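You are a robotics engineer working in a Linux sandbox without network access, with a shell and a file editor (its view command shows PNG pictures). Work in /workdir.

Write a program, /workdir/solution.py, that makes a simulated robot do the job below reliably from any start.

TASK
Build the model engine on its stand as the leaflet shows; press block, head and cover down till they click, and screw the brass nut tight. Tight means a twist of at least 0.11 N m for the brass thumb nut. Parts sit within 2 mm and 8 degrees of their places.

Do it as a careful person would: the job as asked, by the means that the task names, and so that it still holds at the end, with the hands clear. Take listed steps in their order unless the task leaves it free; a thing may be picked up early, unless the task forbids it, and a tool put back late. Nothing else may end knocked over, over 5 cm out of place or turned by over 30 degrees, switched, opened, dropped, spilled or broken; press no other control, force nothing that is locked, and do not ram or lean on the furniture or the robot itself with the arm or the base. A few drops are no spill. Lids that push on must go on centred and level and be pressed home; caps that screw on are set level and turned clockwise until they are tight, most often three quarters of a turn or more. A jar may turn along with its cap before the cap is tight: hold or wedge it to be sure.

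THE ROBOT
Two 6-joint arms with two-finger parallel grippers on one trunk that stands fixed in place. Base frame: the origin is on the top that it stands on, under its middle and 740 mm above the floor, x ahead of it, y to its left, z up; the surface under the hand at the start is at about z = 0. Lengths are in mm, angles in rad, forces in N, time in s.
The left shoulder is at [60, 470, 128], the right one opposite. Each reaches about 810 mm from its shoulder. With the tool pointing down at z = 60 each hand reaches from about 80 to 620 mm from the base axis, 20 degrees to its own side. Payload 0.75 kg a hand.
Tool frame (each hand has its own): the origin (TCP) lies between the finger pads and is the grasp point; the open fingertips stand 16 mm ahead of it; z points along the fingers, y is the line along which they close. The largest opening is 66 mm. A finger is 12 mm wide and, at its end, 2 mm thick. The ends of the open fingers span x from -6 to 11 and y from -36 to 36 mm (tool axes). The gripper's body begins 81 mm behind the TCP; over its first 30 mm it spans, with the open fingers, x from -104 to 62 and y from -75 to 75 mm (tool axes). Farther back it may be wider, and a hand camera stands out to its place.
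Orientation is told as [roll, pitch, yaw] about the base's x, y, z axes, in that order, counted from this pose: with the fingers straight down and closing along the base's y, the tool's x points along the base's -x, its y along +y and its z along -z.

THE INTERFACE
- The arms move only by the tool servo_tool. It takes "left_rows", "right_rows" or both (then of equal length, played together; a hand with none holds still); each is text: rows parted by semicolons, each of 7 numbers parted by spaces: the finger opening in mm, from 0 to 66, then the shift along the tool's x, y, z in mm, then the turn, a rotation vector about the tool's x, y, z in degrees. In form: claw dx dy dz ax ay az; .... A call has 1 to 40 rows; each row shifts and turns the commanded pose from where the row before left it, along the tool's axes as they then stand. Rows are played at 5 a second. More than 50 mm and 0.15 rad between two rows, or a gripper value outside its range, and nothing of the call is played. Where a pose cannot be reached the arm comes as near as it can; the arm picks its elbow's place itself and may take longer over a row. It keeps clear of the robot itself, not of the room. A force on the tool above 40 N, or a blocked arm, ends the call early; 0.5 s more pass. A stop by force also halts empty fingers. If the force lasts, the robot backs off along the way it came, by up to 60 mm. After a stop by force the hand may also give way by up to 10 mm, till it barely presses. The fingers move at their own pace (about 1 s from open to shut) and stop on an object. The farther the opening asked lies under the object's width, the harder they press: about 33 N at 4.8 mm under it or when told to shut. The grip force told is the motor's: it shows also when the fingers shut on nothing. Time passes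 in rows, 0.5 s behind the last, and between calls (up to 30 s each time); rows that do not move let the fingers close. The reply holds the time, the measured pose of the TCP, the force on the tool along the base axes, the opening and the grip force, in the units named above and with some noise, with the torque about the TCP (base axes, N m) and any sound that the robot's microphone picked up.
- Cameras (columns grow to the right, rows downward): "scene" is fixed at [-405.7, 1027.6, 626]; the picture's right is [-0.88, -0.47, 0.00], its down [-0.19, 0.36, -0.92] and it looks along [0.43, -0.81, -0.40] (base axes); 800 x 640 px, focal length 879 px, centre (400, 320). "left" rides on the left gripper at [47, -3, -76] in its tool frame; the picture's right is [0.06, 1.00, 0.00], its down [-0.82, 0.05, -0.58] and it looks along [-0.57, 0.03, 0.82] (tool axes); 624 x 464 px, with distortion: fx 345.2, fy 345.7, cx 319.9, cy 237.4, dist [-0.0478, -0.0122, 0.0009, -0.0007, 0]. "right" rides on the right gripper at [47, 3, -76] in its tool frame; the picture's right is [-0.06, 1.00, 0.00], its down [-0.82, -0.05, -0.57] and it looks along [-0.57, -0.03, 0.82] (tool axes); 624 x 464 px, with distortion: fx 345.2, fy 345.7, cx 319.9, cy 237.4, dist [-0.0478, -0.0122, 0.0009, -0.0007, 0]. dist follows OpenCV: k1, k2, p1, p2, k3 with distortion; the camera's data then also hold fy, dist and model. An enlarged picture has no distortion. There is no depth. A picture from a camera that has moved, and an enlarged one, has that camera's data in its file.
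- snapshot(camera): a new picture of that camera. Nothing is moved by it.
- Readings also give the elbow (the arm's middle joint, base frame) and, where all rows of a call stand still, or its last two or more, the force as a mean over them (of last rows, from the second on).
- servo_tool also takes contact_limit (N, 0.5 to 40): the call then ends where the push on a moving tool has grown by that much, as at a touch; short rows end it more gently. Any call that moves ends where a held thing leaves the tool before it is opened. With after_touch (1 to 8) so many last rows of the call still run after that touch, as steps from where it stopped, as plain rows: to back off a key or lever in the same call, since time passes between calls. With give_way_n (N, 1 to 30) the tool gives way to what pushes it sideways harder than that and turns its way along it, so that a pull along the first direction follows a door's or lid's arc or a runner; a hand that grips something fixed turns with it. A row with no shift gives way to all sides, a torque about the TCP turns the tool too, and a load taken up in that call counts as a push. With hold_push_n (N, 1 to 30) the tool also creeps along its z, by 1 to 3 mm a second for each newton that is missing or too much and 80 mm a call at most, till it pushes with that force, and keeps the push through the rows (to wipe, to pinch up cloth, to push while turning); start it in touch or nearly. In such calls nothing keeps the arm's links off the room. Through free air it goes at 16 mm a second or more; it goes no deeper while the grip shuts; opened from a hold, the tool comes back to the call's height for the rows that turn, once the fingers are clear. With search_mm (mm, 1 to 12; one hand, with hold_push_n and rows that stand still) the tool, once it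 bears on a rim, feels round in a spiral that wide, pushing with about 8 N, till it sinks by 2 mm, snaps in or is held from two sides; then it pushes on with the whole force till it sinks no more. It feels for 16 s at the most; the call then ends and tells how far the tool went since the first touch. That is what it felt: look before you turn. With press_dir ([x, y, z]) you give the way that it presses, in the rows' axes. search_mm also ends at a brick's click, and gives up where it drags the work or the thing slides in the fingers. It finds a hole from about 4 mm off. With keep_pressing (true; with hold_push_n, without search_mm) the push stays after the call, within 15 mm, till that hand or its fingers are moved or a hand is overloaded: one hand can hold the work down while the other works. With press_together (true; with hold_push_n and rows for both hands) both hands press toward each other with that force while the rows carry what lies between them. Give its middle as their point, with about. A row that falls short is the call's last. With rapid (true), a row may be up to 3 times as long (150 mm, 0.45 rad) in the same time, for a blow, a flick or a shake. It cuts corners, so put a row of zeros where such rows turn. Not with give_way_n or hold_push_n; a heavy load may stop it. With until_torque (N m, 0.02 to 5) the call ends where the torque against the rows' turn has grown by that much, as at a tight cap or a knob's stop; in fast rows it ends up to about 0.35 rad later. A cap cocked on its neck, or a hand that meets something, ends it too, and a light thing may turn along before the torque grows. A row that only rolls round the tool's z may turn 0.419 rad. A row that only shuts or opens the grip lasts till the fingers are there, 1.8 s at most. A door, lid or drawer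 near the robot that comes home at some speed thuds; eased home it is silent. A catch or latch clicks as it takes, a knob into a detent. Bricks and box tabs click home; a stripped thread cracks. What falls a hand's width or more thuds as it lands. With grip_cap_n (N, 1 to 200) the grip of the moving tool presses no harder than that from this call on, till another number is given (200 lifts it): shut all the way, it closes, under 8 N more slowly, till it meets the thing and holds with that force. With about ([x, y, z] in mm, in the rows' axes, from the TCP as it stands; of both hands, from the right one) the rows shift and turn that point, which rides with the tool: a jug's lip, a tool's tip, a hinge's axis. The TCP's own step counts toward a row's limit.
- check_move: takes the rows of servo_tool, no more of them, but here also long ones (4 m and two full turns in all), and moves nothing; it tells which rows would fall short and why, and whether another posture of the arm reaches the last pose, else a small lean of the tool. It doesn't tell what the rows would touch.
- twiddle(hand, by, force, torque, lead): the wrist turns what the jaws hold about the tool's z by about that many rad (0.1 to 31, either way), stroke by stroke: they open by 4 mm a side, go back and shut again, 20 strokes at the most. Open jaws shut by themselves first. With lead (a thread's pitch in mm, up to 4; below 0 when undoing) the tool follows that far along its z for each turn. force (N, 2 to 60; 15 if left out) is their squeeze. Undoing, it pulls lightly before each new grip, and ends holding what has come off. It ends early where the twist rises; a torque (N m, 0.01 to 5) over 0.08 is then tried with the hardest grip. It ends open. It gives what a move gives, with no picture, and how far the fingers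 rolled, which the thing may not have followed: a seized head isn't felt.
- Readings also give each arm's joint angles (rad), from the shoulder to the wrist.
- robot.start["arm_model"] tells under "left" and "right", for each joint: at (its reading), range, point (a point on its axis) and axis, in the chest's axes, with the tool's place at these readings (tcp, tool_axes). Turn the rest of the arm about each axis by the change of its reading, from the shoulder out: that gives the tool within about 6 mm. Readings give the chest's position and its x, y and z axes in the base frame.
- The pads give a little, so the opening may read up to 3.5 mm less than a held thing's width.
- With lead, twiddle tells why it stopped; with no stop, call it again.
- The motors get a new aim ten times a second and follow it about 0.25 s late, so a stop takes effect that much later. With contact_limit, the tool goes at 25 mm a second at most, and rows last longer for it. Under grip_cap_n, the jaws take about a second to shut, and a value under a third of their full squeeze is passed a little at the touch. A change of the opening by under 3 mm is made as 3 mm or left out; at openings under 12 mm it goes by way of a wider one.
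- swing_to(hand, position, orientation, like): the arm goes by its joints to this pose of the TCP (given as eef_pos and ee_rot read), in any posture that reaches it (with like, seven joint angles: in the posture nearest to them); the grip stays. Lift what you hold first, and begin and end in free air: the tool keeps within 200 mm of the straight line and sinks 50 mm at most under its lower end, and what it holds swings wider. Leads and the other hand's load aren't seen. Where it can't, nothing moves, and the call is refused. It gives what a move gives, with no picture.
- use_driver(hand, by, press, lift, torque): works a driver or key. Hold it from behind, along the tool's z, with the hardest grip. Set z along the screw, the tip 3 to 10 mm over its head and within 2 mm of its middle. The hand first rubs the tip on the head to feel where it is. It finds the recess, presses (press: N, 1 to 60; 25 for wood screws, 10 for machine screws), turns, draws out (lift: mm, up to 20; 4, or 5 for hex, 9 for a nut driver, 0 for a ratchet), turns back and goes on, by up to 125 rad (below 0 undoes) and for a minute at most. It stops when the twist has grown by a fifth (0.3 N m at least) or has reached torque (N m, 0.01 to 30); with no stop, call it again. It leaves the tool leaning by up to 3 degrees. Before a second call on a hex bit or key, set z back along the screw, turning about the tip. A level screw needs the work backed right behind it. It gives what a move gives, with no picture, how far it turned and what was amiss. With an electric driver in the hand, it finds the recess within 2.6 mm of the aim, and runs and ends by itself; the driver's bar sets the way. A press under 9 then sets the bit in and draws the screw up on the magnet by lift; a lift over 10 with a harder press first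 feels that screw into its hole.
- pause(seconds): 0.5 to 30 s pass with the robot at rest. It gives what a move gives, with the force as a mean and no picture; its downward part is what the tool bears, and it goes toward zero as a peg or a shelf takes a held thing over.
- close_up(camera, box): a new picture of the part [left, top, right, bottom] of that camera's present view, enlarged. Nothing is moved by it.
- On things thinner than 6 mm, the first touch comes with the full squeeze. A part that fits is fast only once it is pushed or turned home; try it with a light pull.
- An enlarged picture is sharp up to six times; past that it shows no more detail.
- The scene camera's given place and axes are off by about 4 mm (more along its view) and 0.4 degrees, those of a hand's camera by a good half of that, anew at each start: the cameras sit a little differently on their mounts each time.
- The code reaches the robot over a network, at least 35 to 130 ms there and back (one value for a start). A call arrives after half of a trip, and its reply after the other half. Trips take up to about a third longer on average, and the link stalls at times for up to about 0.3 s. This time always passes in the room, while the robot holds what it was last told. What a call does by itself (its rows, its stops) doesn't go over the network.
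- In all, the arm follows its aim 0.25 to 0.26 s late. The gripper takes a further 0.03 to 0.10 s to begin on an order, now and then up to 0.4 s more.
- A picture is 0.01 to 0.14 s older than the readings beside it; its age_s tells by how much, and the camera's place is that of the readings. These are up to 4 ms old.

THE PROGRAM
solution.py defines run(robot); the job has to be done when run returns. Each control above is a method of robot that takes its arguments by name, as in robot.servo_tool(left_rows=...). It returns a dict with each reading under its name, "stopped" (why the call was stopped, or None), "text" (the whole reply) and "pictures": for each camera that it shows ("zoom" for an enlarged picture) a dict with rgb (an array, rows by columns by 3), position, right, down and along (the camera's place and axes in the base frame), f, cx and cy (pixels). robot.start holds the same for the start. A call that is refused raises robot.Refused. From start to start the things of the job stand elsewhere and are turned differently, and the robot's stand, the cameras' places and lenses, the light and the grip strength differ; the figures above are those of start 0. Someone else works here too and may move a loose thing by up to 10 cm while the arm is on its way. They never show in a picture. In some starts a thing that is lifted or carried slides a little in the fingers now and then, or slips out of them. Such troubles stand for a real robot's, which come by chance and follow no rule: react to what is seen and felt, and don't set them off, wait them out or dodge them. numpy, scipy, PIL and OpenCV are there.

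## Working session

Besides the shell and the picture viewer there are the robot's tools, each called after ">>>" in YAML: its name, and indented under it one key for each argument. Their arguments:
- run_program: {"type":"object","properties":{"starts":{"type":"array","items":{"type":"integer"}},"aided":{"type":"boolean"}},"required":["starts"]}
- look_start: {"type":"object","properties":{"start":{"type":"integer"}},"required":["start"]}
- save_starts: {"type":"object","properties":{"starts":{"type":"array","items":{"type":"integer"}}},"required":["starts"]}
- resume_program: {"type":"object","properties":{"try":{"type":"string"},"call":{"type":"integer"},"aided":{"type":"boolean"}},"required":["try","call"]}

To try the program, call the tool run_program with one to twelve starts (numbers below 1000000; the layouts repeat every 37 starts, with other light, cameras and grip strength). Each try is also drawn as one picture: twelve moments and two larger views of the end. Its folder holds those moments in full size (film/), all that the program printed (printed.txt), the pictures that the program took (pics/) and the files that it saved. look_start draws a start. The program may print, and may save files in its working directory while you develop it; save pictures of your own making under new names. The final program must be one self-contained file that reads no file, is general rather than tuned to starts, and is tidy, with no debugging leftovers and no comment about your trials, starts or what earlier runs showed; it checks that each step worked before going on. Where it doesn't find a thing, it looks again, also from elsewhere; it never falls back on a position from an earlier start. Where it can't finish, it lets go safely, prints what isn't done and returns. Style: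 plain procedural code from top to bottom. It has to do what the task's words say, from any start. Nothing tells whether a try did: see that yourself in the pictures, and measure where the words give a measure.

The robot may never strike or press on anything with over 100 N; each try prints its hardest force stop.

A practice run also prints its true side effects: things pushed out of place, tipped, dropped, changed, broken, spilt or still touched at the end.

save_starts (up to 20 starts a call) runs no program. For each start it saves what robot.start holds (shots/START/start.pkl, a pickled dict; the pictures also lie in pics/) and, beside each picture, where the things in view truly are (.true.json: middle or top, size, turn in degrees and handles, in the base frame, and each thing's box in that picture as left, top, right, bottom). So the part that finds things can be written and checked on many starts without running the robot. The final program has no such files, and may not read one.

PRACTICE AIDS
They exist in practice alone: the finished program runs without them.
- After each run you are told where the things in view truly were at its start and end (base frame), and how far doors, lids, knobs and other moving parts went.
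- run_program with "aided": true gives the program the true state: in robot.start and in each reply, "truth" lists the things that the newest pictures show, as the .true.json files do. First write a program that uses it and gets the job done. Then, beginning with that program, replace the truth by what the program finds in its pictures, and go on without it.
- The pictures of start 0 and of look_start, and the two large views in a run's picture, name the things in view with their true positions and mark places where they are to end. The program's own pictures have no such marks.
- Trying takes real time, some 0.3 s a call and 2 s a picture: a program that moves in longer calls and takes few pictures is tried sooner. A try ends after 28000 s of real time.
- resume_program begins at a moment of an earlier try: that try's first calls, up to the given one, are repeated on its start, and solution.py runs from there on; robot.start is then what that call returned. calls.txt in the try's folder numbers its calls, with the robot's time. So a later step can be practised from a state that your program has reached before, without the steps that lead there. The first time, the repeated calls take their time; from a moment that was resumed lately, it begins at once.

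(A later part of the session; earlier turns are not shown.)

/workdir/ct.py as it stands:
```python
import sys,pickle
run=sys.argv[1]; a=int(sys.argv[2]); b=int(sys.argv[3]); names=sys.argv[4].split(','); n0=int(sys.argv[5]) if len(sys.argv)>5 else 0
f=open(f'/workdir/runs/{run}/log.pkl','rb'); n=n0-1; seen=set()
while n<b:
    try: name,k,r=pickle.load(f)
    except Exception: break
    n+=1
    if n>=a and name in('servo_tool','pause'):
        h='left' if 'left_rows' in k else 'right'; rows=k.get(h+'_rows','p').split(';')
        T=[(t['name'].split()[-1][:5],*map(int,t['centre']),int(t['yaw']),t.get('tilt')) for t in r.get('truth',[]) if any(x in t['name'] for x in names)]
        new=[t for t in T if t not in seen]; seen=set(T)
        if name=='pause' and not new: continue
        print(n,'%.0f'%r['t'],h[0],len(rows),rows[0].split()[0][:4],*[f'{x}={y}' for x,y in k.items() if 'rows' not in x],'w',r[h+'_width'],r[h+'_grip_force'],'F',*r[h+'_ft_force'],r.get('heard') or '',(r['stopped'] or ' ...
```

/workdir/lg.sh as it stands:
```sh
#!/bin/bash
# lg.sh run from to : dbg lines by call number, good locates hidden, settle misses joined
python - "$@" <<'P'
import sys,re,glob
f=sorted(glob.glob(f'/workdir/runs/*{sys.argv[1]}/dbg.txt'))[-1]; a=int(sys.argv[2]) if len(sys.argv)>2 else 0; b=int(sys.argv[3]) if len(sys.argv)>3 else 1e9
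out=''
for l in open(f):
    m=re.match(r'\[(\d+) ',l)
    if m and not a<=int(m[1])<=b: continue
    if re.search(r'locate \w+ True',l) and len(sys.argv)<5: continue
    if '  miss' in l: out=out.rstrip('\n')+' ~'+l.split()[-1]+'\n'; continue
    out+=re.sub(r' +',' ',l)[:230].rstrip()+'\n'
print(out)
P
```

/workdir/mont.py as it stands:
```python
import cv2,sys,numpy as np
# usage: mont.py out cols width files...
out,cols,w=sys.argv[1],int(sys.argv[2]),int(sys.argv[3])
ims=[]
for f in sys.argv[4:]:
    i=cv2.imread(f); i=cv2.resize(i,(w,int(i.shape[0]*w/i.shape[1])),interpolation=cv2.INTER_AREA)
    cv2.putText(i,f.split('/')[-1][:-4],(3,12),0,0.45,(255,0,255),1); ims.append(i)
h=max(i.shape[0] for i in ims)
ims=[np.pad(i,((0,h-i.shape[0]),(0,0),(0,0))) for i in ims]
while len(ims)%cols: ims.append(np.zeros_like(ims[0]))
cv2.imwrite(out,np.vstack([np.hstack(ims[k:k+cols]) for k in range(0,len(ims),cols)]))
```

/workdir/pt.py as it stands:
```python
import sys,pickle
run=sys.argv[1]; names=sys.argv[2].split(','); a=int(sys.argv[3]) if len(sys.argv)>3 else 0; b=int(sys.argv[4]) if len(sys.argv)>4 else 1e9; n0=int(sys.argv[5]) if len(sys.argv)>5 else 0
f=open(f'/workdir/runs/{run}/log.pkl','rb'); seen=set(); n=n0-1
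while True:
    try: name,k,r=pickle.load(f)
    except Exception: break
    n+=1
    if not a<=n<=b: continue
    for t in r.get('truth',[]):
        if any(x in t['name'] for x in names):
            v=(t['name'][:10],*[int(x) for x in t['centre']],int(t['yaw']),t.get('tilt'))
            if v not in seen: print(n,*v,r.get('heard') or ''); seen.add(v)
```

```bash
cd /workdir && python pt.py 055_start24 crank 0 400 | head -12;  grep -E "crank|SETBACK|width" runs/055_start24/dbg.txt | cut -c1-130 | head -42; python ct.py 055_start24 46 52 crank | cut -c1-200; grep -B7 "head has slipped" runs/055_start24/dbg.txt | cut -c1-150 | grep -v "  miss"
```

```text
0 crankshaft 288 315 27 168 4 
46 crankshaft 288 314 27 168 4 
48 crankshaft 227 546 18 -137 88 
310 crankshaft 227 547 18 -137 88 
312 crankshaft 229 548 62 -139 92 
313 crankshaft 229 549 62 -139 92 
314 crankshaft 155 10 101 -89 103 
315 crankshaft 155 9 101 -89 103 
320 crankshaft 151 6 109 -90 103 
321 crankshaft 151 7 87 -90 102 
323 crankshaft 151 7 86 -90 102 
326 crankshaft 148 5 85 -90 103 
[33 50] stock crank [-309.92   68.52   17.34] [0.26 0.45 0.59]
[33 50] === STEP crank
[39 87] examine crank [  0.44   0.6  599.63  -0.07] [-309.76   68.15   16.99] [ 0.16 -0.37 -0.35]
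[39 87] PLAN crank 8.5 left 27 [ 0.01  0.07 -1.  ] True
[42 94] refit crank 1 0.62 297 [ 0.34  0.46  0.87 -0.39 -0.04  1.15]
[47 101] width 27.0 9.7
[48 105] SETBACK the crank has slipped from the fingers
[64 124] stock crank [0. 0. 0.] [0. 0. 0.]
[64 124] stock crank [0. 0. 0.] [0. 0. 0.]
[64 124] stock crank [0. 0. 0.] [0. 0. 0.]
[93 164] stock crank [0. 0. 0.] [0. 0. 0.]
[93 164] stock crank [0. 0. 0.] [0. 0. 0.]
[93 164] stock crank [-462.96   29.09   42.04] [0.   0.03 0.47]
[93 164] SETBACK no loose crank is to be seen
[123 211] stock crank [  48.45 -293.71   75.84] [0.03 0.22 0.15]
[123 211] stock crank [  56.58 -280.59   89.18] [0.04 0.34 0.11]
[123 211] stock crank [  32.87 -282.48   81.  ] [0.04 0.26 0.15]
[123 211] SETBACK no loose crank is to be seen
[153 261] stock crank [-507.58   -0.59   20.41] [0.06 0.11 0.5 ]
[159 278] examine crank [  0.1    0.41 371.52  -0.07] [-519.78  -11.6     5.94] [-12.2  -11.01 -14.47]
[159 278] SETBACK the crank is not where it was
[171 306] stock crank [0. 0. 0.] [0. 0. 0.]
[171 306] stock crank [0. 0. 0.] [0. 0. 0.]
[171 306] stock crank [0. 0. 0.] [0. 0. 0.]
[201 349] stock crank [  24.3  -269.49   92.67] [0.03 0.19 0.17]
[201 349] stock crank [  24.33 -269.38   92.66] [0.03 0.19 0.17]
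[201 349] stock crank [  34.71 -295.74   89.16] [0.03 0.18 0.14]
[201 349] SETBACK no loose crank is to be seen
[231 403] stock crank [  20.68 -281.09   68.99] [0.02 0.09 0.25]
[231 403] stock crank [  30.47 -283.79   78.65] [0.02 0.08 0.23]
[231 403] stock crank [  27.71 -321.29   50.  ] [0.02 0.05 0.32]
[231 403] SETBACK no loose crank is to be seen
[261 453] stock crank [0. 0. 0.] [0. 0. 0.]
[261 453] stock crank [0. 0. 0.] [0. 0. 0.]
[261 453] stock crank [0. 0. 0.] [0. 0. 0.]
[261 453] SETBACK no loose crank is to be seen
[291 499] stock crank [0. 0. 0.] [0. 0. 0.]
[291 499] stock crank [-543.13    7.02    7.97] [0.07 0.1  0.7 ]
[297 521] examine crank [  0.32   0.52 552.73  -0.07] [-540.39    7.71    9.22] [2.74 0.69 1.24]
[297 521] PLAN crank 9.3 left 27 [-0.05 -0.22 -0.97] True
[301 535] refit crank 1 0.60 243 [-0.4  -1.19 -0.04  1.67  2.18  0.76]
[311 549] width 27.2 9.5
46 100 l 2 0.00 grip_cap_n=12 w 27.0 9.6 F 2.8 -1.4 4.4   ('crank', 288, 314, 27, 168, 4)
47 101 l 2 0.00 grip_cap_n=12 w 27.0 9.7 F 3.6 -1.1 3.1  
48 105 l 8 0.00 w 0.0 25.4 F 1.3 -1.4 1.8  stopped in row 8 (left hand): the held thing left the tool;  ('crank', 227, 546, 18, -137, 88)
49 106 l 2 5.50 w 6.0 0.1 F 2.5 0.0 1.4  
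50 107 l 2 5.50 w 6.0 0.0 F 1.3 -1.7 1.4  
51 109 l 7 5.50 w 6.0 0.0 F 2.1 -0.4 -6.2  
52 110 l 2 66.0 w 65.6 0.1 F 0.8 -0.5 -4.5  
[781 1268] refit head 1 0.70 209 [-0.19  0.18  0.15  4.69  2.98 -0.52]
[786 1275] take [-0.48  0.09 -0.25  4.37 -0.82 -2.79]
[788 1277] width 53.6 32.5
[789 1280] SETBACK the head has slipped from the fingers
```

```bash
cd /workdir && ./lg.sh 055_start27 84 152 | cut -c1-170 | grep -v "^$"; python pt.py 055_start27 block,crank,stand 70 135 | tail -22; python mont.py v/a.png 4 400 runs/055_start27/s01[0-3]*fit_block* runs/055_start24/s003*ex_crank* runs/055_start24/s00[5-9]*ex_crank* runs/055_start24/s01[0-6]*ex_crank*
```

```text
[89 163] examine block [ 0.73 0.57 398.27 1. ] [-218.44 70.48 -0.28] [-0.35 0.23 -0.56]
[89 163] PLAN block 2.0 left 54 [-0.19 0.01 -0.98] True
[92 169] refit block 1 0.73 166 [-0.34 0.03 0.08 -4.06 -8.13 0.78] ~1.93 ~1.00 ~0.42
[96 174] take [-0.35 -0.05 -0.15 -0.06 5.15 -0.81]
[98 176] width 53.7 27.7
[99 179] put 0.488405943660883
[105 194] refit block 2 0.50 279 [-1.37 0.03 0.3 6.74 -2.16 -3.89] ~1.44
[111 198] refit block 2 0.50 274 [ 0.18 0.07 0.21 -9.14 62.48 -1.48] ~4.28 ~2.01 ~1.28 ~1.15 ~1.30 ~1.45 ~1.45 ~1.25 ~1.04 ~0.76
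[121 211] down 7 [ 1.41 0.37 10.17 -2.68 -2.44 -3.76] 10.2 feet [ 1.49 0.21 10.22] ~1.71 ~0.80 ~1.05 ~1.05 ~0.34
[126 217] down 7 [-0.54 1.31 9.25 -1.93 11.75 6.76] 5.0 feet [-1.14 1.18 9.3 ] ~2.01 ~0.89 ~0.38
[129 220] down 7 [-0.33 0.89 9.24 -2.12 8.66 -1.36] 5.7 feet [-0.9 0.76 9.29]
[130 222] down 2.5 [ 2.2 1.68 9.15 0.39 -3.28 0.09] 12.3 feet [2.41 1.7 9.14]
[135 224] refit block 2 0.47 258 [-0.2 0.42 0.63 -0.59 3.79 4.78] ~1.23 ~0.79 ~1.91 ~0.96 ~1.87 ~0.47
[141 232] down 7 [ 1.96 0.64 11.19 5.14 -5.95 -3.9 ] 3.4 feet [ 2.25 0.96 11.09] ~2.50 ~0.69 ~0.75 ~1.30 ~1.23 ~0.80 ~0.75 ~0.62
[149 240] down 7 [ 0.15 -0.05 9.79 7.21 -6.84 -1.34] 5.5 feet [0.55 0.4 9.66]
[150 242] down 2.5 [ 0.71 0.13 9.81 9.73 -21.81 1.14] 9.4 feet [2.07 0.73 9.63]
113 cylinder b 247 6 121 90 5 
114 crankshaft 248 6 68 -90 1 
114 cylinder b 248 6 121 90 6 
115 crankshaft 248 6 68 -90 0 
115 cylinder b 247 5 115 91 1 
116 cylinder b 248 5 115 91 0 
117 cylinder b 248 5 115 90 1 
118 cylinder b 248 5 117 90 1 
119 cylinder b 249 4 118 90 0 
120 cylinder b 248 4 118 90 0 
121 crankshaft 248 4 68 -90 1 
121 cylinder b 248 3 116 90 1 
122 crankshaft 248 5 68 -90 0 
122 cylinder b 248 4 116 90 0 
123 cylinder b 248 5 116 90 0 
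124 cylinder b 248 5 117 90 0 
126 cylinder b 249 5 115 91 0 
127 cylinder b 248 5 116 91 0 
128 cylinder b 248 4 117 90 0 
129 cylinder b 249 5 115 90 0 
130 cylinder b 249 3 115 90 0 
131 cylinder b 247 5 119 91 1 [ WARN:0@0.034] global loadsave.cpp:275 findDecoder imread_('runs/055_start24/s00[5-9]*ex_crank*'): can't open/read file: check file path/integrity
Traceback (most recent call last):
  File "/workdir/mont.py", line 6, in <module>
    i=cv2.imread(f); i=cv2.resize(i,(w,int(i.shape[0]*w/i.shape[1])),interpolation=cv2.INTER_AREA)
                                           ^^^^^^^
AttributeError: 'NoneType' object has no attribute 'shape'
```

```bash
cd /workdir && awk -F'[][ ]' '$2>=1186 && $2<1400' runs/055_start28/dbg.txt | grep -E "boot|SETBACK|inspect" | cut -c1-140 | head -36; grep -B12 -A3 "something is under" runs/055_start25/dbg.txt | grep -v locate | cut -c1-140; python mont.py v/a.png 4 400 runs/055_start28/s12[0-4]*ex_boot* runs/055_start27/s01[0-3]*fit_block*
```

```text
[1186 1849] inspect [ 0.58 -0.03  0.11] tilt 0.030
[1186 1849] === STEP boot
[1192 1858] refit boot 2 0.15 16 [ 0.39 -0.48 14.78 69.33 -0.23 -2.87]
[1192 1858] inspect [ 0.37 -0.61 14.78] tilt 0.069
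[1192 1858] SETBACK the boot is not home
[1198 1872] examine boot [ 0.    0.18 21.35 -0.9 ] [-42.35 -74.77 204.05] [-0.06 -2.41 10.84]
[1198 1872] SETBACK the boot is not where it was
[1211 1899] stock boot [ -2.07 -73.24 183.04] [0.16 0.25 0.65]
[1217 1919] examine boot [ 0.45  0.31 23.48  0.84] [  9.49 -69.92 179.16] [-3.83  1.98  0.73]
[1217 1919] SETBACK the boot is not where it was
[1231 1947] stock boot [ 12.58 -69.89 180.19] [0.18 0.32 0.55]
[1237 1966] examine boot [0.   0.39 4.69 0.76] [ -6.2  -67.18 174.55] [-18.78   2.71  -5.64]
[1237 1966] SETBACK the boot is not where it was
[1251 1991] stock boot [  6.65 -71.22 184.27] [0.19 0.51 0.37]
[1257 2011] examine boot [ 0.    0.47 47.35  0.99] [ 41.2  -72.32 178.91] [-0.12 -0.42  0.48]
[1257 2011] SETBACK the boot is not where it was
[1271 2039] stock boot [ 32.76 -71.29 186.81] [0.14 0.37 0.4 ]
[1278 2065] examine boot [0.   0.47 6.16 0.23] [  8.62 -70.95 179.77] [23.31  0.95  1.34]
[1278 2065] SETBACK the boot is not where it was
[1291 2089] stock boot [0. 0. 0.] [0. 0. 0.]
[1291 2089] stock boot [0. 0. 0.] [0. 0. 0.]
[1291 2089] stock boot [0. 0. 0.] [0. 0. 0.]
[1291 2089] stock boot [0. 0. 0.] [0. 0. 0.]
[1291 2089] stock boot [0. 0. 0.] [0. 0. 0.]
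[1291 2089] stock boot [0. 0. 0.] [0. 0. 0.]
[1297 2106] examine boot [ 0.    0.31 16.84  0.74] [  3.02 -61.35 172.88] [ -3.63   9.87 -11.39]
[1297 2106] SETBACK the boot is not where it was
[1311 2134] stock boot [0. 0. 0.] [0. 0. 0.]
[1311 2134] stock boot [0. 0. 0.] [0. 0. 0.]
[1311 2134] stock boot [0. 0. 0.] [0. 0. 0.]
[1311 2134] stock boot [0. 0. 0.] [0. 0. 0.]
[1311 2134] stock boot [0. 0. 0.] [0. 0. 0.]
[1311 2134] stock boot [0. 0. 0.] [0. 0. 0.]
[1317 2148] examine boot [ 0.18  0.71 60.65  1.  ] [ 41.16 -72.05 177.84] [ 8.4  -0.76 -8.97]
[1317 2148] PLAN boot 5.9 left 14 [ 0.33  0.19 -0.93] True
[1321 2160] refit boot 1 0.74 30 [ 0.2   0.07  0.17 -2.44 -3.17 -0.2 ]
[105 185]   miss 0.82
[110 187] refit block 2 0.62 288 [ 0.55  0.24 -0.7   0.78 40.19  3.35]
[110 187]   miss 3.35
[111 190]   miss 1.86
[112 191]   miss 1.51
[113 192]   miss 1.18
[114 193]   miss 1.08
[115 194]   miss 0.87
[116 195]   miss 0.92
[117 196]   miss 0.92
[118 197] SETBACK something is under the left hand
[119 199] put 0.20521390368151227
```

View /workdir/v/a.png

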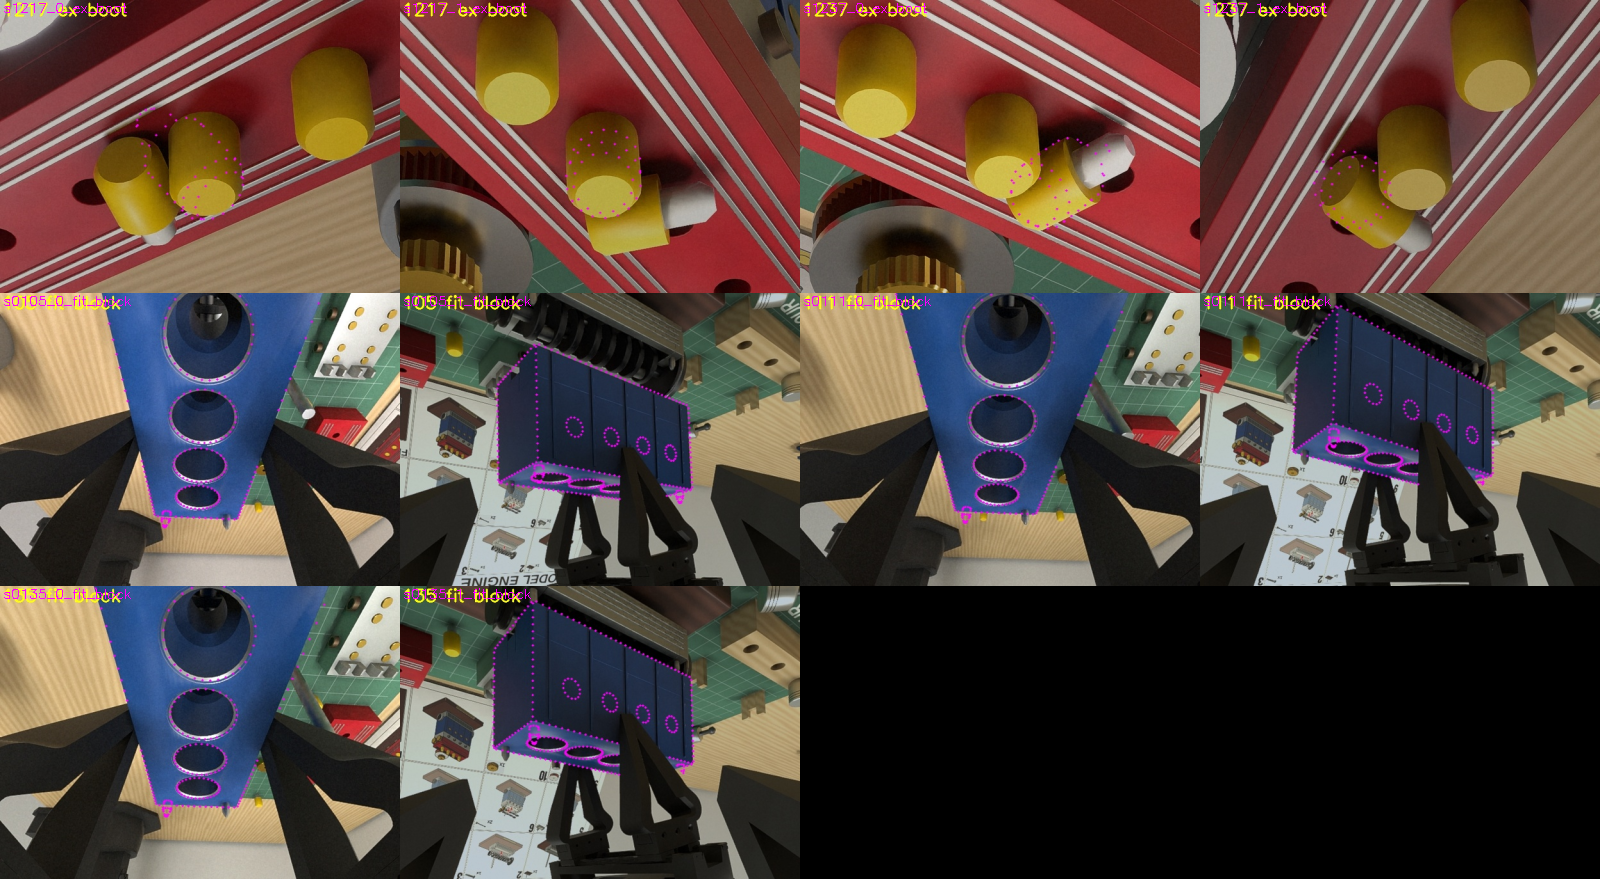

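```bash
cd /workdir; ls; wc -l src/*; cat b.sh build.sh
```

```text
an1.py
an2.py
an3.py
an4.py
an5.py
an6.py
an7.py
an8.py
an9.py
b.sh
bt.py
build.sh
cache
ct.py
ct2.py
ct3.py
dev.py
dims.py
e1.py
ev.py
ev.sh
exp1.py
exp2.py
exp3.py
exp4.py
fingers.py
jl.py
jx.py
jy.py
jz.py
lg.sh
loc007.pkl
mk.sh
mkcache.py
mkthings.py
mock.py
models.tpl
mont.py
nt.py
old
orth.py
pics
plot.py
pt.py
rp.py
runs
shots
solution.py
src
start0
sub.py
survey.py
survey2.py
sv.py
t1.py
t2.py
t3.py
t4.py
t5.py
t6.py
tri.py
v
views009.pkl
x_boot.txt
x_crank.txt
x_crank2.txt
x_exp.py
x_log.py
x_nut.py
x_probe.py
x_survey.py
x_try.py
   98 src/00_base.py
  131 src/10_shape.py
  143 src/20_parts.py
  138 src/30_vision.py
  308 src/40_arm.py
  194 src/50_see.py
  202 src/60_find.py
  120 src/70_plan.py
  197 src/75_look.py
  329 src/80_hand.py
  142 src/90_job.py
 2002 total
#!/bin/bash
# b.sh [until kind] [resume run/stateN]
cd /workdir; ./build.sh x_log.py x_try.py; echo "UNTIL='$1'; RESUME='/workdir/runs/$2.pkl'" >> solution.py
#!/bin/bash
# build.sh [extra files]: solution.py = src + extras
cd /workdir; cat src/*.py "$@" > solution.py; python -c "import ast;ast.parse(open('solution.py').read())"
```

```bash
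cd /workdir; cat src/80_hand.py
```

```text
# ---------------------------------------------------------------------------------------------------------------------
# Handling a part
# ---------------------------------------------------------------------------------------------------------------------

def reach_for(arm, thing, take, opening):
    """Brings the open fingers to the part, with a last look on the way."""
    grip = inv(thing.T) @ take
    travel(arm, posture(arm, take @ shift(0, 0, -40)))
    views = [look_at(arm, thing).close]
    found = refit(thing, [thing.T], grip[:3, 3], spread((1.2, 1.2, 0.5), (0.008, 0.008, 0.02)), views, arm.things)
    if found.share + likeness(thing.kind, found.T[None], views)[0][0] / 2 < 0.48:
        raise Setback(f"the {thing.kind} has moved")
    thing.T, take = found.T, found.T @ grip
    set_claw(arm, opening)
    for back, pace, within in (16, 0.25, 1.3), (0, 0.15, 0.8):
        slide(arm, take @ shift(0, 0, -back), pace)
        settle(arm, take @ shift(0, 0, -back), [PAD], within)
    dbg('take', offset(tool_pose(arm), take) * MR)


def grasp(arm, thing, hold, width):
    """Shuts the fingers on the part and lifts it."""
    set_claw(arm, 0, grip_cap_n=FITS[thing.kind].squeeze)
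    dbg('width', arm.width, arm.reply[arm.hand + '_grip_force'])
    if abs(arm.width + 1 - width) > 4:
        raise Setback(f"the fingers missed the {thing.kind}")
    arm.held, arm.hold, arm.span = thing, hold, arm.width
    slide(arm, shift(0, 0, 45) @ tool_pose(arm), 0.2)


def pick(thing, way):
    meant = inv(way.take) @ thing.T
    reach_for(way.arm, thing, way.take, way.opening)
    miss = offset(meant, inv(tool_pose(way.arm)) @ thing.T)
    grasp(way.arm, thing, nudge(meant, miss * [1, 0, 1, 0, 1, 0]), way.width)


def hook_block(arms, block):
    """Takes up the block where it lies on its side, too wide for the fingers, and tells which arm has it.

    One finger reaches into a bore and tips the block up, till the other can shut on the wall beside that bore.
    """
    up, things, ways = np.sign(block.T[2, 1]), others(arms[0].things, block), []
    edge = block.T @ shift(0, -27 * up, 0)
    for arm, x, heading, slant in itertools.product(arms, BORES[1:3], (0, np.pi), np.linspace(0.55, 1.05, 6)):
        R = rot(-up * slant * X) @ leaning(heading, 0)
        rim = np.array([x, 7.5 * up, 66])
        take = block.T @ pose(R, rim - R @ (2.5, -33 * up * np.sign(R[1, 1]), 3))
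        tipped = edge @ turn(-up * np.r_[np.linspace(0, slant - 0.5, 4), slant][:, None] * X) @ inv(edge) @ block.T
        arc = pose(p=point(tipped[:-1], rim) - point(block.T, rim)) @ take
        cost = strain(arm, arc, 66, things).max() + 3 * slant - part_gaps("block", shift(0, 0, 5) @ tipped, things).min() / 4
        grip = pose(leaning(heading, 0), (x, 18 * up, 57) - leaning(heading, 0) @ PAD)
        ways.append(Record(cost=cost, arm=arm, arc=arc, hold=inv(grip), slant=slant))
    way = min(ways, key=lambda one: one.cost)
    dbg('HOOK', way.cost, way.arm.hand, way.slant)
    if way.cost > 60:
        raise Setback("there is no room to tip the block up")
    reach_for(way.arm, block, way.arc[0], 66)
    start = tool_pose(way.arm)
    follow(way.arm, posture(way.arm, start @ inv(way.arc[0]) @ way.arc[1:]), 0.08, free=False)
    grasp(way.arm, block, way.hold, 18)
    return way.arm


def watch(arm, thing):
    """Brings the camera to where it sees, from the side, the part that the other hand holds."""
    targets, screens = np.tile(centre(thing), (1500, 1)), body(arm.other)
    q = outlooks(arm, targets, DICE.uniform(260, 460, (1500, 1)), 110, (-1.0, -0.3))
    q = q[hand_gaps(arm, q, 66, screens, 90.0).min(0) > 80][:80]
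    if len(q):
        worth, ways = prospects(arm, q, thing, others(arm.things, thing) + screens)
        sidelong = np.minimum(abs(ways @ tool_pose(arm.other)[:3, 1]), 0.7)
        with contextlib.suppress(Setback):
            travel(arm, q[np.argmax(worth + 3 * sidelong - ways[:, 2])], beside=True)


def check_hold(arm):
    """Measures how the part sits in the fingers, with both cameras: it may have slid. Tells whether that is clear."""
    looks = [look_at(arm, arm.held), look_at(arm.other, arm.held)]
    views = [look.close for look in looks[:1 + looks[1].located]]
    thing, pad, pivot = arm.held, tool_pose(arm) @ shift(*PAD), point(inv(arm.hold), PAD)
    doubt = spread((2.5, 0.6, 2.5), (0.02, 0.08, 0.02), pad[:3, :3])
    guesses = pad @ turn(Y * np.array([[0], [-0.22], [0.22], [-0.44], [0.44]])) @ inv(pad) @ thing.T
    found = refit(thing, guesses, pivot, doubt, views, arm.things)
    if found.share < 0.42:
        slid = pad @ nudge(FLAT, DICE.normal(size=(3000, 6)) * (7, 0, 7, 0, 0.6, 0)) @ inv(pad) @ thing.T
        guesses = slid[np.argsort(-likeness(thing.kind, slid, views, 120)[0])[:10]]
        found = refit(thing, [found.T, *guesses], pivot, doubt, views, arm.things)
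    if found.share > 0.3:
        thing.T, arm.hold = found.T, inv(tool_pose(arm)) @ found.T
    return found.share > 0.3


def placings(arm, goal):
    """The tool poses that put the held part at the goal, and the strain of each."""
    tools = spins(arm.held.kind, goal) @ inv(arm.hold)
    return tools, strain(arm, tools, arm.width + 5, others(arm.things, arm.held))


def aligned(arm, goal, tool):
    """The tool's pose, near the given one, at which the held part is at the goal."""
    if arm.held.kind in BOXES:
        return goal @ inv(arm.hold)
    R = (tool @ arm.hold)[:3, :3]
    return pose(swing(R[:, 2], goal[:3, 2]) @ R, goal[:3, 3]) @ inv(arm.hold)


def realigned(arm, goal, tool, fussy):
    """The same, after a look at how the part is held."""
    if not check_hold(arm) and fussy:
        raise Setback(f"it is not clear how the {arm.held.kind} sits in the fingers")
    tool = aligned(arm, goal, tool)
    if strain(arm, tool, arm.width + 3, others(arm.things, arm.held)) > 100:
        raise Setback(f"the {arm.held.kind} has slid too far in the fingers")
    return tool


def descend(arm, tool, feet, height):
    """Lets the held part down to so high over its goal, and tells how far its feet then are from their places."""
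    if not follow(arm, [trim(arm, shift(0, 0, height) @ tool, feet)[1]], 0.06, free=False):
        raise Setback(f"the {arm.held.kind} has met something hard")
    dbg('down', height, offset(tool, tool_pose(arm)) * MR, arm.reply[arm.hand + '_ft_force'][2], arm.reply['stopped'] or '', arm.reply.get('heard', ''), 'feet', (apply(tool_pose(arm), feet) - apply(tool, feet)).mean(0))
    return (apply(tool_pose(arm), feet) - apply(tool, feet)).mean(0)


def lower(arm, goal, entry):
    """Lines the held part up, so high over the goal, and lets it down. Tells whether it got there."""
    tool, feet = aligned(arm, goal, tool_pose(arm)), apply(arm.hold, FITS[arm.held.kind].feet)
    for wander in 0.9, 1.0, 1.2, 1.5:
        settle(arm, shift(0, 0, entry + 2.5) @ tool, feet)
        miss = descend(arm, tool, feet, entry - 3)
        if norm(miss[:2]) < wander or miss[2] < entry - 3:
            break
    for height in np.linspace(entry - 3, -2, 2 + entry // 10)[1:]:
        left = descend(arm, tool, feet, height)[2]
        if left > height + 5.8:
            return False
    if left < 1.2:
        return True
    check_hold(arm)
    feet = FITS[arm.held.kind].feet
    dbg('high', (apply(arm.held.T, feet) - apply(goal, feet)).ravel())
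    return (apply(arm.held.T, feet) - apply(goal, feet))[:, 2].max() < 5.5


def ease_grip(arm):
    """Slackens the grip by degrees: a sudden release may jolt the engine, and throw the boots out of it."""
    for cap in 12, 7, 5, 3:
        set_claw(arm, 0, grip_cap_n=cap)


def let_go(arm):
    if arm.held:
        arm.held = None
        ease_grip(arm)
    set_claw(arm, arm.width + 5.5)
    slide(arm, tool_pose(arm) @ shift(0, 0, -40), 0.2)
    set_claw(arm, 66)


def put(arm, goal, entry=4, fussy=False):
    """Takes the held part to the goal, which it starts to enter from so high, and lets go.

    If not fussy, wherever it touches down will do.
    """
    tools, costs = placings(arm, goal)
    dbg('put', costs.min())
    if costs.min() > 60:
        raise Setback(f"the {arm.held.kind} cannot be put there as it is held")
    tool = tools[np.argmin(costs + rows_to(arm, posture(arm, tools)) / 30)]
    travel(arm, posture(arm, shift(0, 0, entry + 30) @ tool))
    watch(arm.other, arm.held)
    tool = realigned(arm, goal, tool, fussy)
    slide(arm, shift(0, 0, entry + 30) @ tool, 0.2)
    settle(arm, shift(0, 0, entry + 30) @ tool, [PAD], 3)
    for stray in 0, 0, 0, 0.8, 1.2, 1.5:
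        slide(arm, shift(0, 0, entry + 7) @ tool, 0.2)
        before, tool = tool, realigned(arm, goal, tool, fussy)
        steady = norm(offset(before, tool) / np.repeat([5, 0.1], 3)) < 1
        if steady and (lower(arm, shift(*stray * unit(DICE.normal(size=2)), 0) @ goal, entry) or not fussy):
            return let_go(arm)
    raise Setback(f"the {arm.held.kind} does not go in")


def set_aside(arm):
    """Puts the held part down on a free patch of the mat: the way it rests best, or else as the grip allows."""
    kind = arm.held.kind
    slide(arm, shift(0, 0, 30) @ tool_pose(arm), 0.2)
    for rests in FITS[kind].rests, [turn(Y * np.pi / 4 * (kind not in BOXES))], [pose(arm.held.T[:3, :3])]:
        places = clear_places(arm.held, arm.things, rests, 24)
        costs = [placings(arm, place)[1].min() for place in places]
        if min(costs, default=np.inf) < 30:
            return put(arm, places[np.argmin(costs)])
    raise Setback(f"there is no room to put the {arm.held.kind} down")


# ---------------------------------------------------------------------------------------------------------------------
# Pressing and screwing
# ---------------------------------------------------------------------------------------------------------------------

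# How high over a part's origin the fingertips press on it, and how far apart.
TOPS = dict(crank=(13.6, 11), block=(66, 38), piston=(23, 0), head=(24, 40), cam=(3.5, 0), cover=(28.6, 28), boot=(13, 0))
TIGHT = 0.16  # N m: the twist asked for, and enough over it to make up for the readings' noise.
FREE_THREAD = 36.75  # The stud takes six turns of the nut; for this much of them it runs free of the air cleaner.


def press(arms, thing):
    """Presses on the part's top with the fingertips, ever harder, till it is down. Tells whether it clicked."""
    top, width = TOPS[thing.kind]
    down = -np.inf if thing.kind in BOXES else on_engine(arms[0].things, thing.seat)[2, 3] + top + 1.6
    headings = np.arange(0, 2 * np.pi, np.pi if thing.kind in BOXES else np.pi / 6)
    R = on_engine(arms[0].things, FLAT)[:3, :3] @ leaning(*np.meshgrid(headings, (-0.2, 0, 0.2))).reshape(-1, 3, 3)
    tools = pose(R, thing.T[:3, 3] + Z * top - R @ TIP)
    costs = np.array([strain(arm, shift(0, 0, 4) @ tools, width, arm.things) for arm in arms])
    side, k = np.unravel_index(costs.argmin(), costs.shape)
    arm, tool = arms[side], tools[k]
    dbg('touch', arm.hand, costs.min(), tool[:3, 2])
    if costs.min() > 200:
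        raise Setback("there is no room for the fingers to press")
    travel(arm, posture(arm, tool @ shift(0, 0, -40)))
    locate(arm, picture(arm))
    set_claw(arm, width)
    slide(arm, shift(0, 0, 7) @ tool, 0.2)
    settle(arm, shift(0, 0, 5) @ tool, [TIP], 0.9)
    slide(arm, shift(0, 0, -1) @ tool, 0.06, free=False)
    rest = arm.aim
    for force in (10, 17, 23, 28, 33, 38) if thing.kind in BOXES else (10, 17, 23, 28):
        through = push(arm, rest, force)
        clicked = "snap" in arm.reply.get("heard", "")
        dbg('press', force, tool_pose(arm)[:3, 3], arm.reply.get('heard', ''), arm.reply['stopped'] or '', arm.reply[arm.hand + '_ft_force'])
        if clicked or not through or point(tool_pose(arm), TIP)[2] < down:
            break
    push(arm, rest, 0)
    let_go(arm)
    return clicked


def straddle(arms, spot):
    """Brings the open fingers of the handier arm over the nut, nearly upright, and tells which arm that is.

    A straight elbow makes the hand's height unsteady, so a slight lean is worth while to bend it.
    """
    R = leaning(*np.meshgrid(np.arange(24) * np.pi / 12, np.linspace(-0.16, 0.16, 9))).reshape(-1, 3, 3)
    tools, costs = pose(R, spot + 15 * Z - R @ PAD), []
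    for arm in arms:
        q = posture(arm, tools)
        cost = 60 * angle(R[:, :, 2], -Z) ** 2 + 3 / (q[:, 2] - 0.15) + (q[:, 5] / 1.8) ** 8 - mat_in_view(arm, q)
        costs.append(np.where(leeway(arm, q) > 0, cost, np.inf))
    if np.min(costs) == np.inf:
        raise Setback("the nut is out of reach")
    side, k = np.unravel_index(np.argmin(costs), np.shape(costs))
    arm = arms[side]
    dbg('SCREW', arm.hand, np.min(costs), tools[k, :3, 2], posture(arm, tools[k]))
    travel(arm, posture(arm, tools[k]) + (0, -0.1, 0.08, 0, 0.02, 0))
    locate(arm, picture(arm))
    set_claw(arm, 35)
    slide(arm, tools[k], 0.15)
    settle(arm, shift(0, 0, -4) @ tools[k], [PAD], 1.5)
    return arm


def rolled(arm, spot, roll):
    """Postures that lead to this roll with the pads at the spot. The shoulder, which sticks, has no part in it."""
    q = np.c_[np.tile(arm.q[:5], (7, 1)), np.linspace(arm.q[5], roll, 8)[1:]]
    q[:, 2:5] += (spot - point(tool_pose(arm, q), PAD)) @ inv(sweeps(arm, PAD)[2:5])
    return q


def feel_nut(arm, spot):
    """Moves the spot after the nut, which has centred the shut fingers on itself."""
    if arm.width < 22:
        raise Setback("the fingers have missed the nut")
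    tool = tool_pose(arm)
    spot[:2] += 0.7 * tool[:2, 1] * ((point(tool, PAD) - spot)[:2] @ tool[:2, 1])


def grip_nut(arm, spot, roll):
    """Opens the fingers, rolls them back and shuts them on the nut, too lightly to rock the engine."""
    set_claw(arm, 35)
    for _ in range(6):
        follow(arm, rolled(arm, spot, roll), 0.9)
        if norm((point(tool_pose(arm), PAD) - spot) / (1.3, 1.3, 2.5)) < 1:
            break
    set_claw(arm, 0, grip_cap_n=3)
    feel_nut(arm, spot)


def turn_nut(arm, spot, by):
    """Turns the nut clockwise, and gives the twist that the wrist then bears."""
    aims = rolled(arm, spot - Z, arm.q[5] + by) + arm.bias
    aims[:, :2] = arm.aim[:2]
    play(arm, paced(arm, [arm.aim, *aims], 0.9))
    torques = [reply[arm.hand + "_torque"] for reply in (arm.reply, arm.robot.pause(seconds=0.5))]
    dbg('turn %.2f'%by, 'w', arm.width, (point(tool_pose(arm), PAD) - spot).round(1), 'tw %.2f'%(-np.mean(torques, 0) @ read_pose(arm.reply, arm.hand)[:3, 2]), arm.reply.get('heard') or '', (arm.reply['stopped'] or '')[28:42], [(*map(int, t['centre']), int(t['yaw'])) for t in LOG.robot.truth if 'nut' in t['name']], [int(t['yaw']) for t in LOG.robot.truth if 'boot' in t['name']])
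    return -np.mean(torques, 0) @ read_pose(arm.reply, arm.hand)[:3, 2]


def twist_nut(arm, spot, idle):
    """Turns the nut on in small steps with a firm grip. Tells whether the twist has grown well over the idle one."""
    for cap in 8, 16, 200:
        set_claw(arm, 0, grip_cap_n=cap)
    feel_nut(arm, spot)
    start, twist = arm.q[5], 0.0
    for _ in range(16):
        twist = turn_nut(arm, spot, min(TIGHT + 0.07 - twist, 0.2)) - idle
        if twist > TIGHT or arm.q[5] - start > (1.7 if twist > 0.05 else 0.92):
            break
    ease_grip(arm)
    return twist > TIGHT


def screw(arms, nut):
    """Runs the nut down with light strokes, and does the last bit with firm ones. Tells whether it is tight."""
    spot = point(on_engine(arms[0].things, nut.seat), 5 * Z)
    arm = straddle(arms, spot)
    middle, idle = arm.q[5], [0.04]
    while nut.turned < FREE_THREAD - 0.1:
        stroke = min(2.1, FREE_THREAD - nut.turned)
        grip_nut(arm, spot, middle - 1.05)
        nut.turned += stroke
        idle.append(turn_nut(arm, spot, stroke))
        feel_nut(arm, spot)
    for _ in range(10):
        grip_nut(arm, spot, middle - 0.52)
        if twist_nut(arm, spot, np.clip(np.median(idle), 0.03, 0.08)):
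            return True
    return False
```

```bash
cd /workdir; cat src/90_job.py
```

```text
# ---------------------------------------------------------------------------------------------------------------------
# The job
# ---------------------------------------------------------------------------------------------------------------------

def inspect(arms, thing):
    """Looks how the part sits, and tells how far over its seat it is: None if it is not in line with it at all."""
    arm = min(arms, key=lambda one: norm(tool_pose(one)[:3, 3] - centre(thing)))
    views = look_round(arm, thing)
    goal, middle = on_engine(arm.things, thing.seat), SHAPES[thing.kind].middle
    feet = apply(goal, FITS[thing.kind].feet)
    tilt = np.cross(feet[-1] - feet[0], Z) / (norm(feet[-1] - feet[0]) ** 2 + 1)
    heights = {pair for h in range(0, FITS[thing.kind].entry + 1, 5) for pair in [(h, h), (0, h), (h, 0)][:2 * len(feet) - 1]}
    guesses = [nudge(goal, np.r_[Z * (a + b) / 2, tilt * (b - a)]) for a, b in heights]
    found = refit(thing, guesses, middle, spread((0.8, 0.8, 2), 1 / SHAPES[thing.kind].radius), views, arm.things)
    thing.T = found.T
    miss = centre(thing) - point(goal, middle)
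    dbg('inspect', miss, 'tilt %.3f' % angle(found.T[:3, 2], goal[:3, 2]))
    if found.share > 0.35 and norm(miss[:2]) < 1.8 and angle(found.T[:3, 2], goal[:3, 2]) < 0.14:
        return miss[2]
    return None


def drive_home(arms, thing):
    """Checks a part that has been put on the engine, and presses it home as need be. The nut need only sit on its thread."""
    height = inspect(arms, thing)
    if height is None:
        home = False
    elif thing.kind in BOXES:
        home = height < 5.5 and (press(arms, thing) or height < 0.6)
    else:
        if height > 1.4 and thing.kind in TOPS:
            press(arms, thing)
            height = inspect(arms, thing)
        home = height is not None and height <= (8 if thing.kind == "nut" else 1.4)
    if not home:
        thing.seat = None
        raise Setback(f"the {thing.kind} is not home")
    thing.T, thing.landmark = on_engine(arms[0].things, thing.seat), True


def bring(arms, kind, seat):
    """Puts the handiest part of this kind on the seat, or does what brings that one move nearer."""
    things = arms[0].things
    goal = on_engine(things, seat)
    if not loose(things, kind):
        search(arms)
    choice = [one for one in loose(things, kind) if centre(one)[2] > 65] or loose(things, kind)
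    if not choice:
        raise Setback(f"no loose {kind} is to be seen")
    thing = choice[0] if len(choice) == 1 else min(choice, key=lambda one: plan(arms, one, goal).cost)
    examine(arms, thing)
    if any(one.astray for one in things):
        return
    if kind == "block" and abs(thing.T[2, 1]) > 0.8:
        return set_aside(hook_block(arms, thing))
    way = plan(arms, thing, goal)
    if way.cost > 12:
        way = plan(arms, thing, goal, clear_places(thing, things, FITS[kind].rests, 12))
    dbg('PLAN', kind, '%.1f' % way.cost, way.arm.hand, way.width, way.take[:3, 2], way.rest is None or way.rest[:3, 2:].T.ravel())
    if way.cost > 80:
        raise Setback(f"the fingers cannot get at the {kind}")
    pick(thing, way)
    if way.rest is not None:
        return put(way.arm, way.rest)
    put(way.arm, shift(0, 0, FITS[kind].drop) @ goal, FITS[kind].entry - FITS[kind].drop, fussy=True)
    thing.seat = seat


def clear_hands(arms):
    for arm in arms:
        if arm.held:
            set_aside(arm)
        elif arm.claw < 66:
            let_go(arm)


def fit_part(arms, kind, seat):
    """Does what is next for one step of the leaflet, and tells whether that step is done."""
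    things = arms[0].things
    for stray in [thing for thing in things if thing.astray]:
        things[:] = others(things, stray)
        search(arms, centre(stray))
    for thing in things:
        if thing.kind == kind and np.array_equal(thing.seat, seat):
            if not thing.landmark:
                drive_home(arms, thing)
            return True
    bring(arms, kind, seat)
    return False


def tighten(arms):
    """Screws the nut on, and tells whether it is tight and all the way down."""
    nut = next(part for part in engine(arms[0].things) if part.kind == "nut")
    tight = screw(arms, nut)
    clear_hands(arms)
    return tight and (inspect(arms, nut) or 0) < 2


def withdraw(arms):
    for arm in arms:
        park(arm)
    return True


def persist(tries, work, arms, *details):
    """Goes at a piece of work with empty hands till it tells that it is done, so many times at most."""
    for _ in range(tries):
        try:
            clear_hands(arms)
            if work(arms, *details):
                return True
        except (Setback, arms[0].robot.Refused) as setback:
            print("Setback:", setback)
            dbg('SETBACK', setback)
    return False


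def assemble(arms):
    """Works through the leaflet, and gives the parts that are still to be fitted."""
    for done, step in enumerate(STEPS):
        if not persist(14, fit_part, arms, *step):
            return [kind for kind, _ in STEPS[done:]]
    return []


def run(robot):
    arms = set_up(robot)
    if not persist(4, get_bearings, arms):
        print("Nothing is built: the mat with the kit is not to be seen.")
        return
    missing, tight = assemble(arms), False
    if not missing:
        tight = persist(4, tighten, arms)
        for part in engine(arms[0].things):
            part.landmark = part.kind != "boot"  # The boots sit loosely, so they are checked once more.
        missing = assemble(arms)
    persist(3, withdraw, arms)
    if missing:
        print("Not fitted:", ", ".join(missing))
    if not tight:
        print("The nut is not tight.")
```

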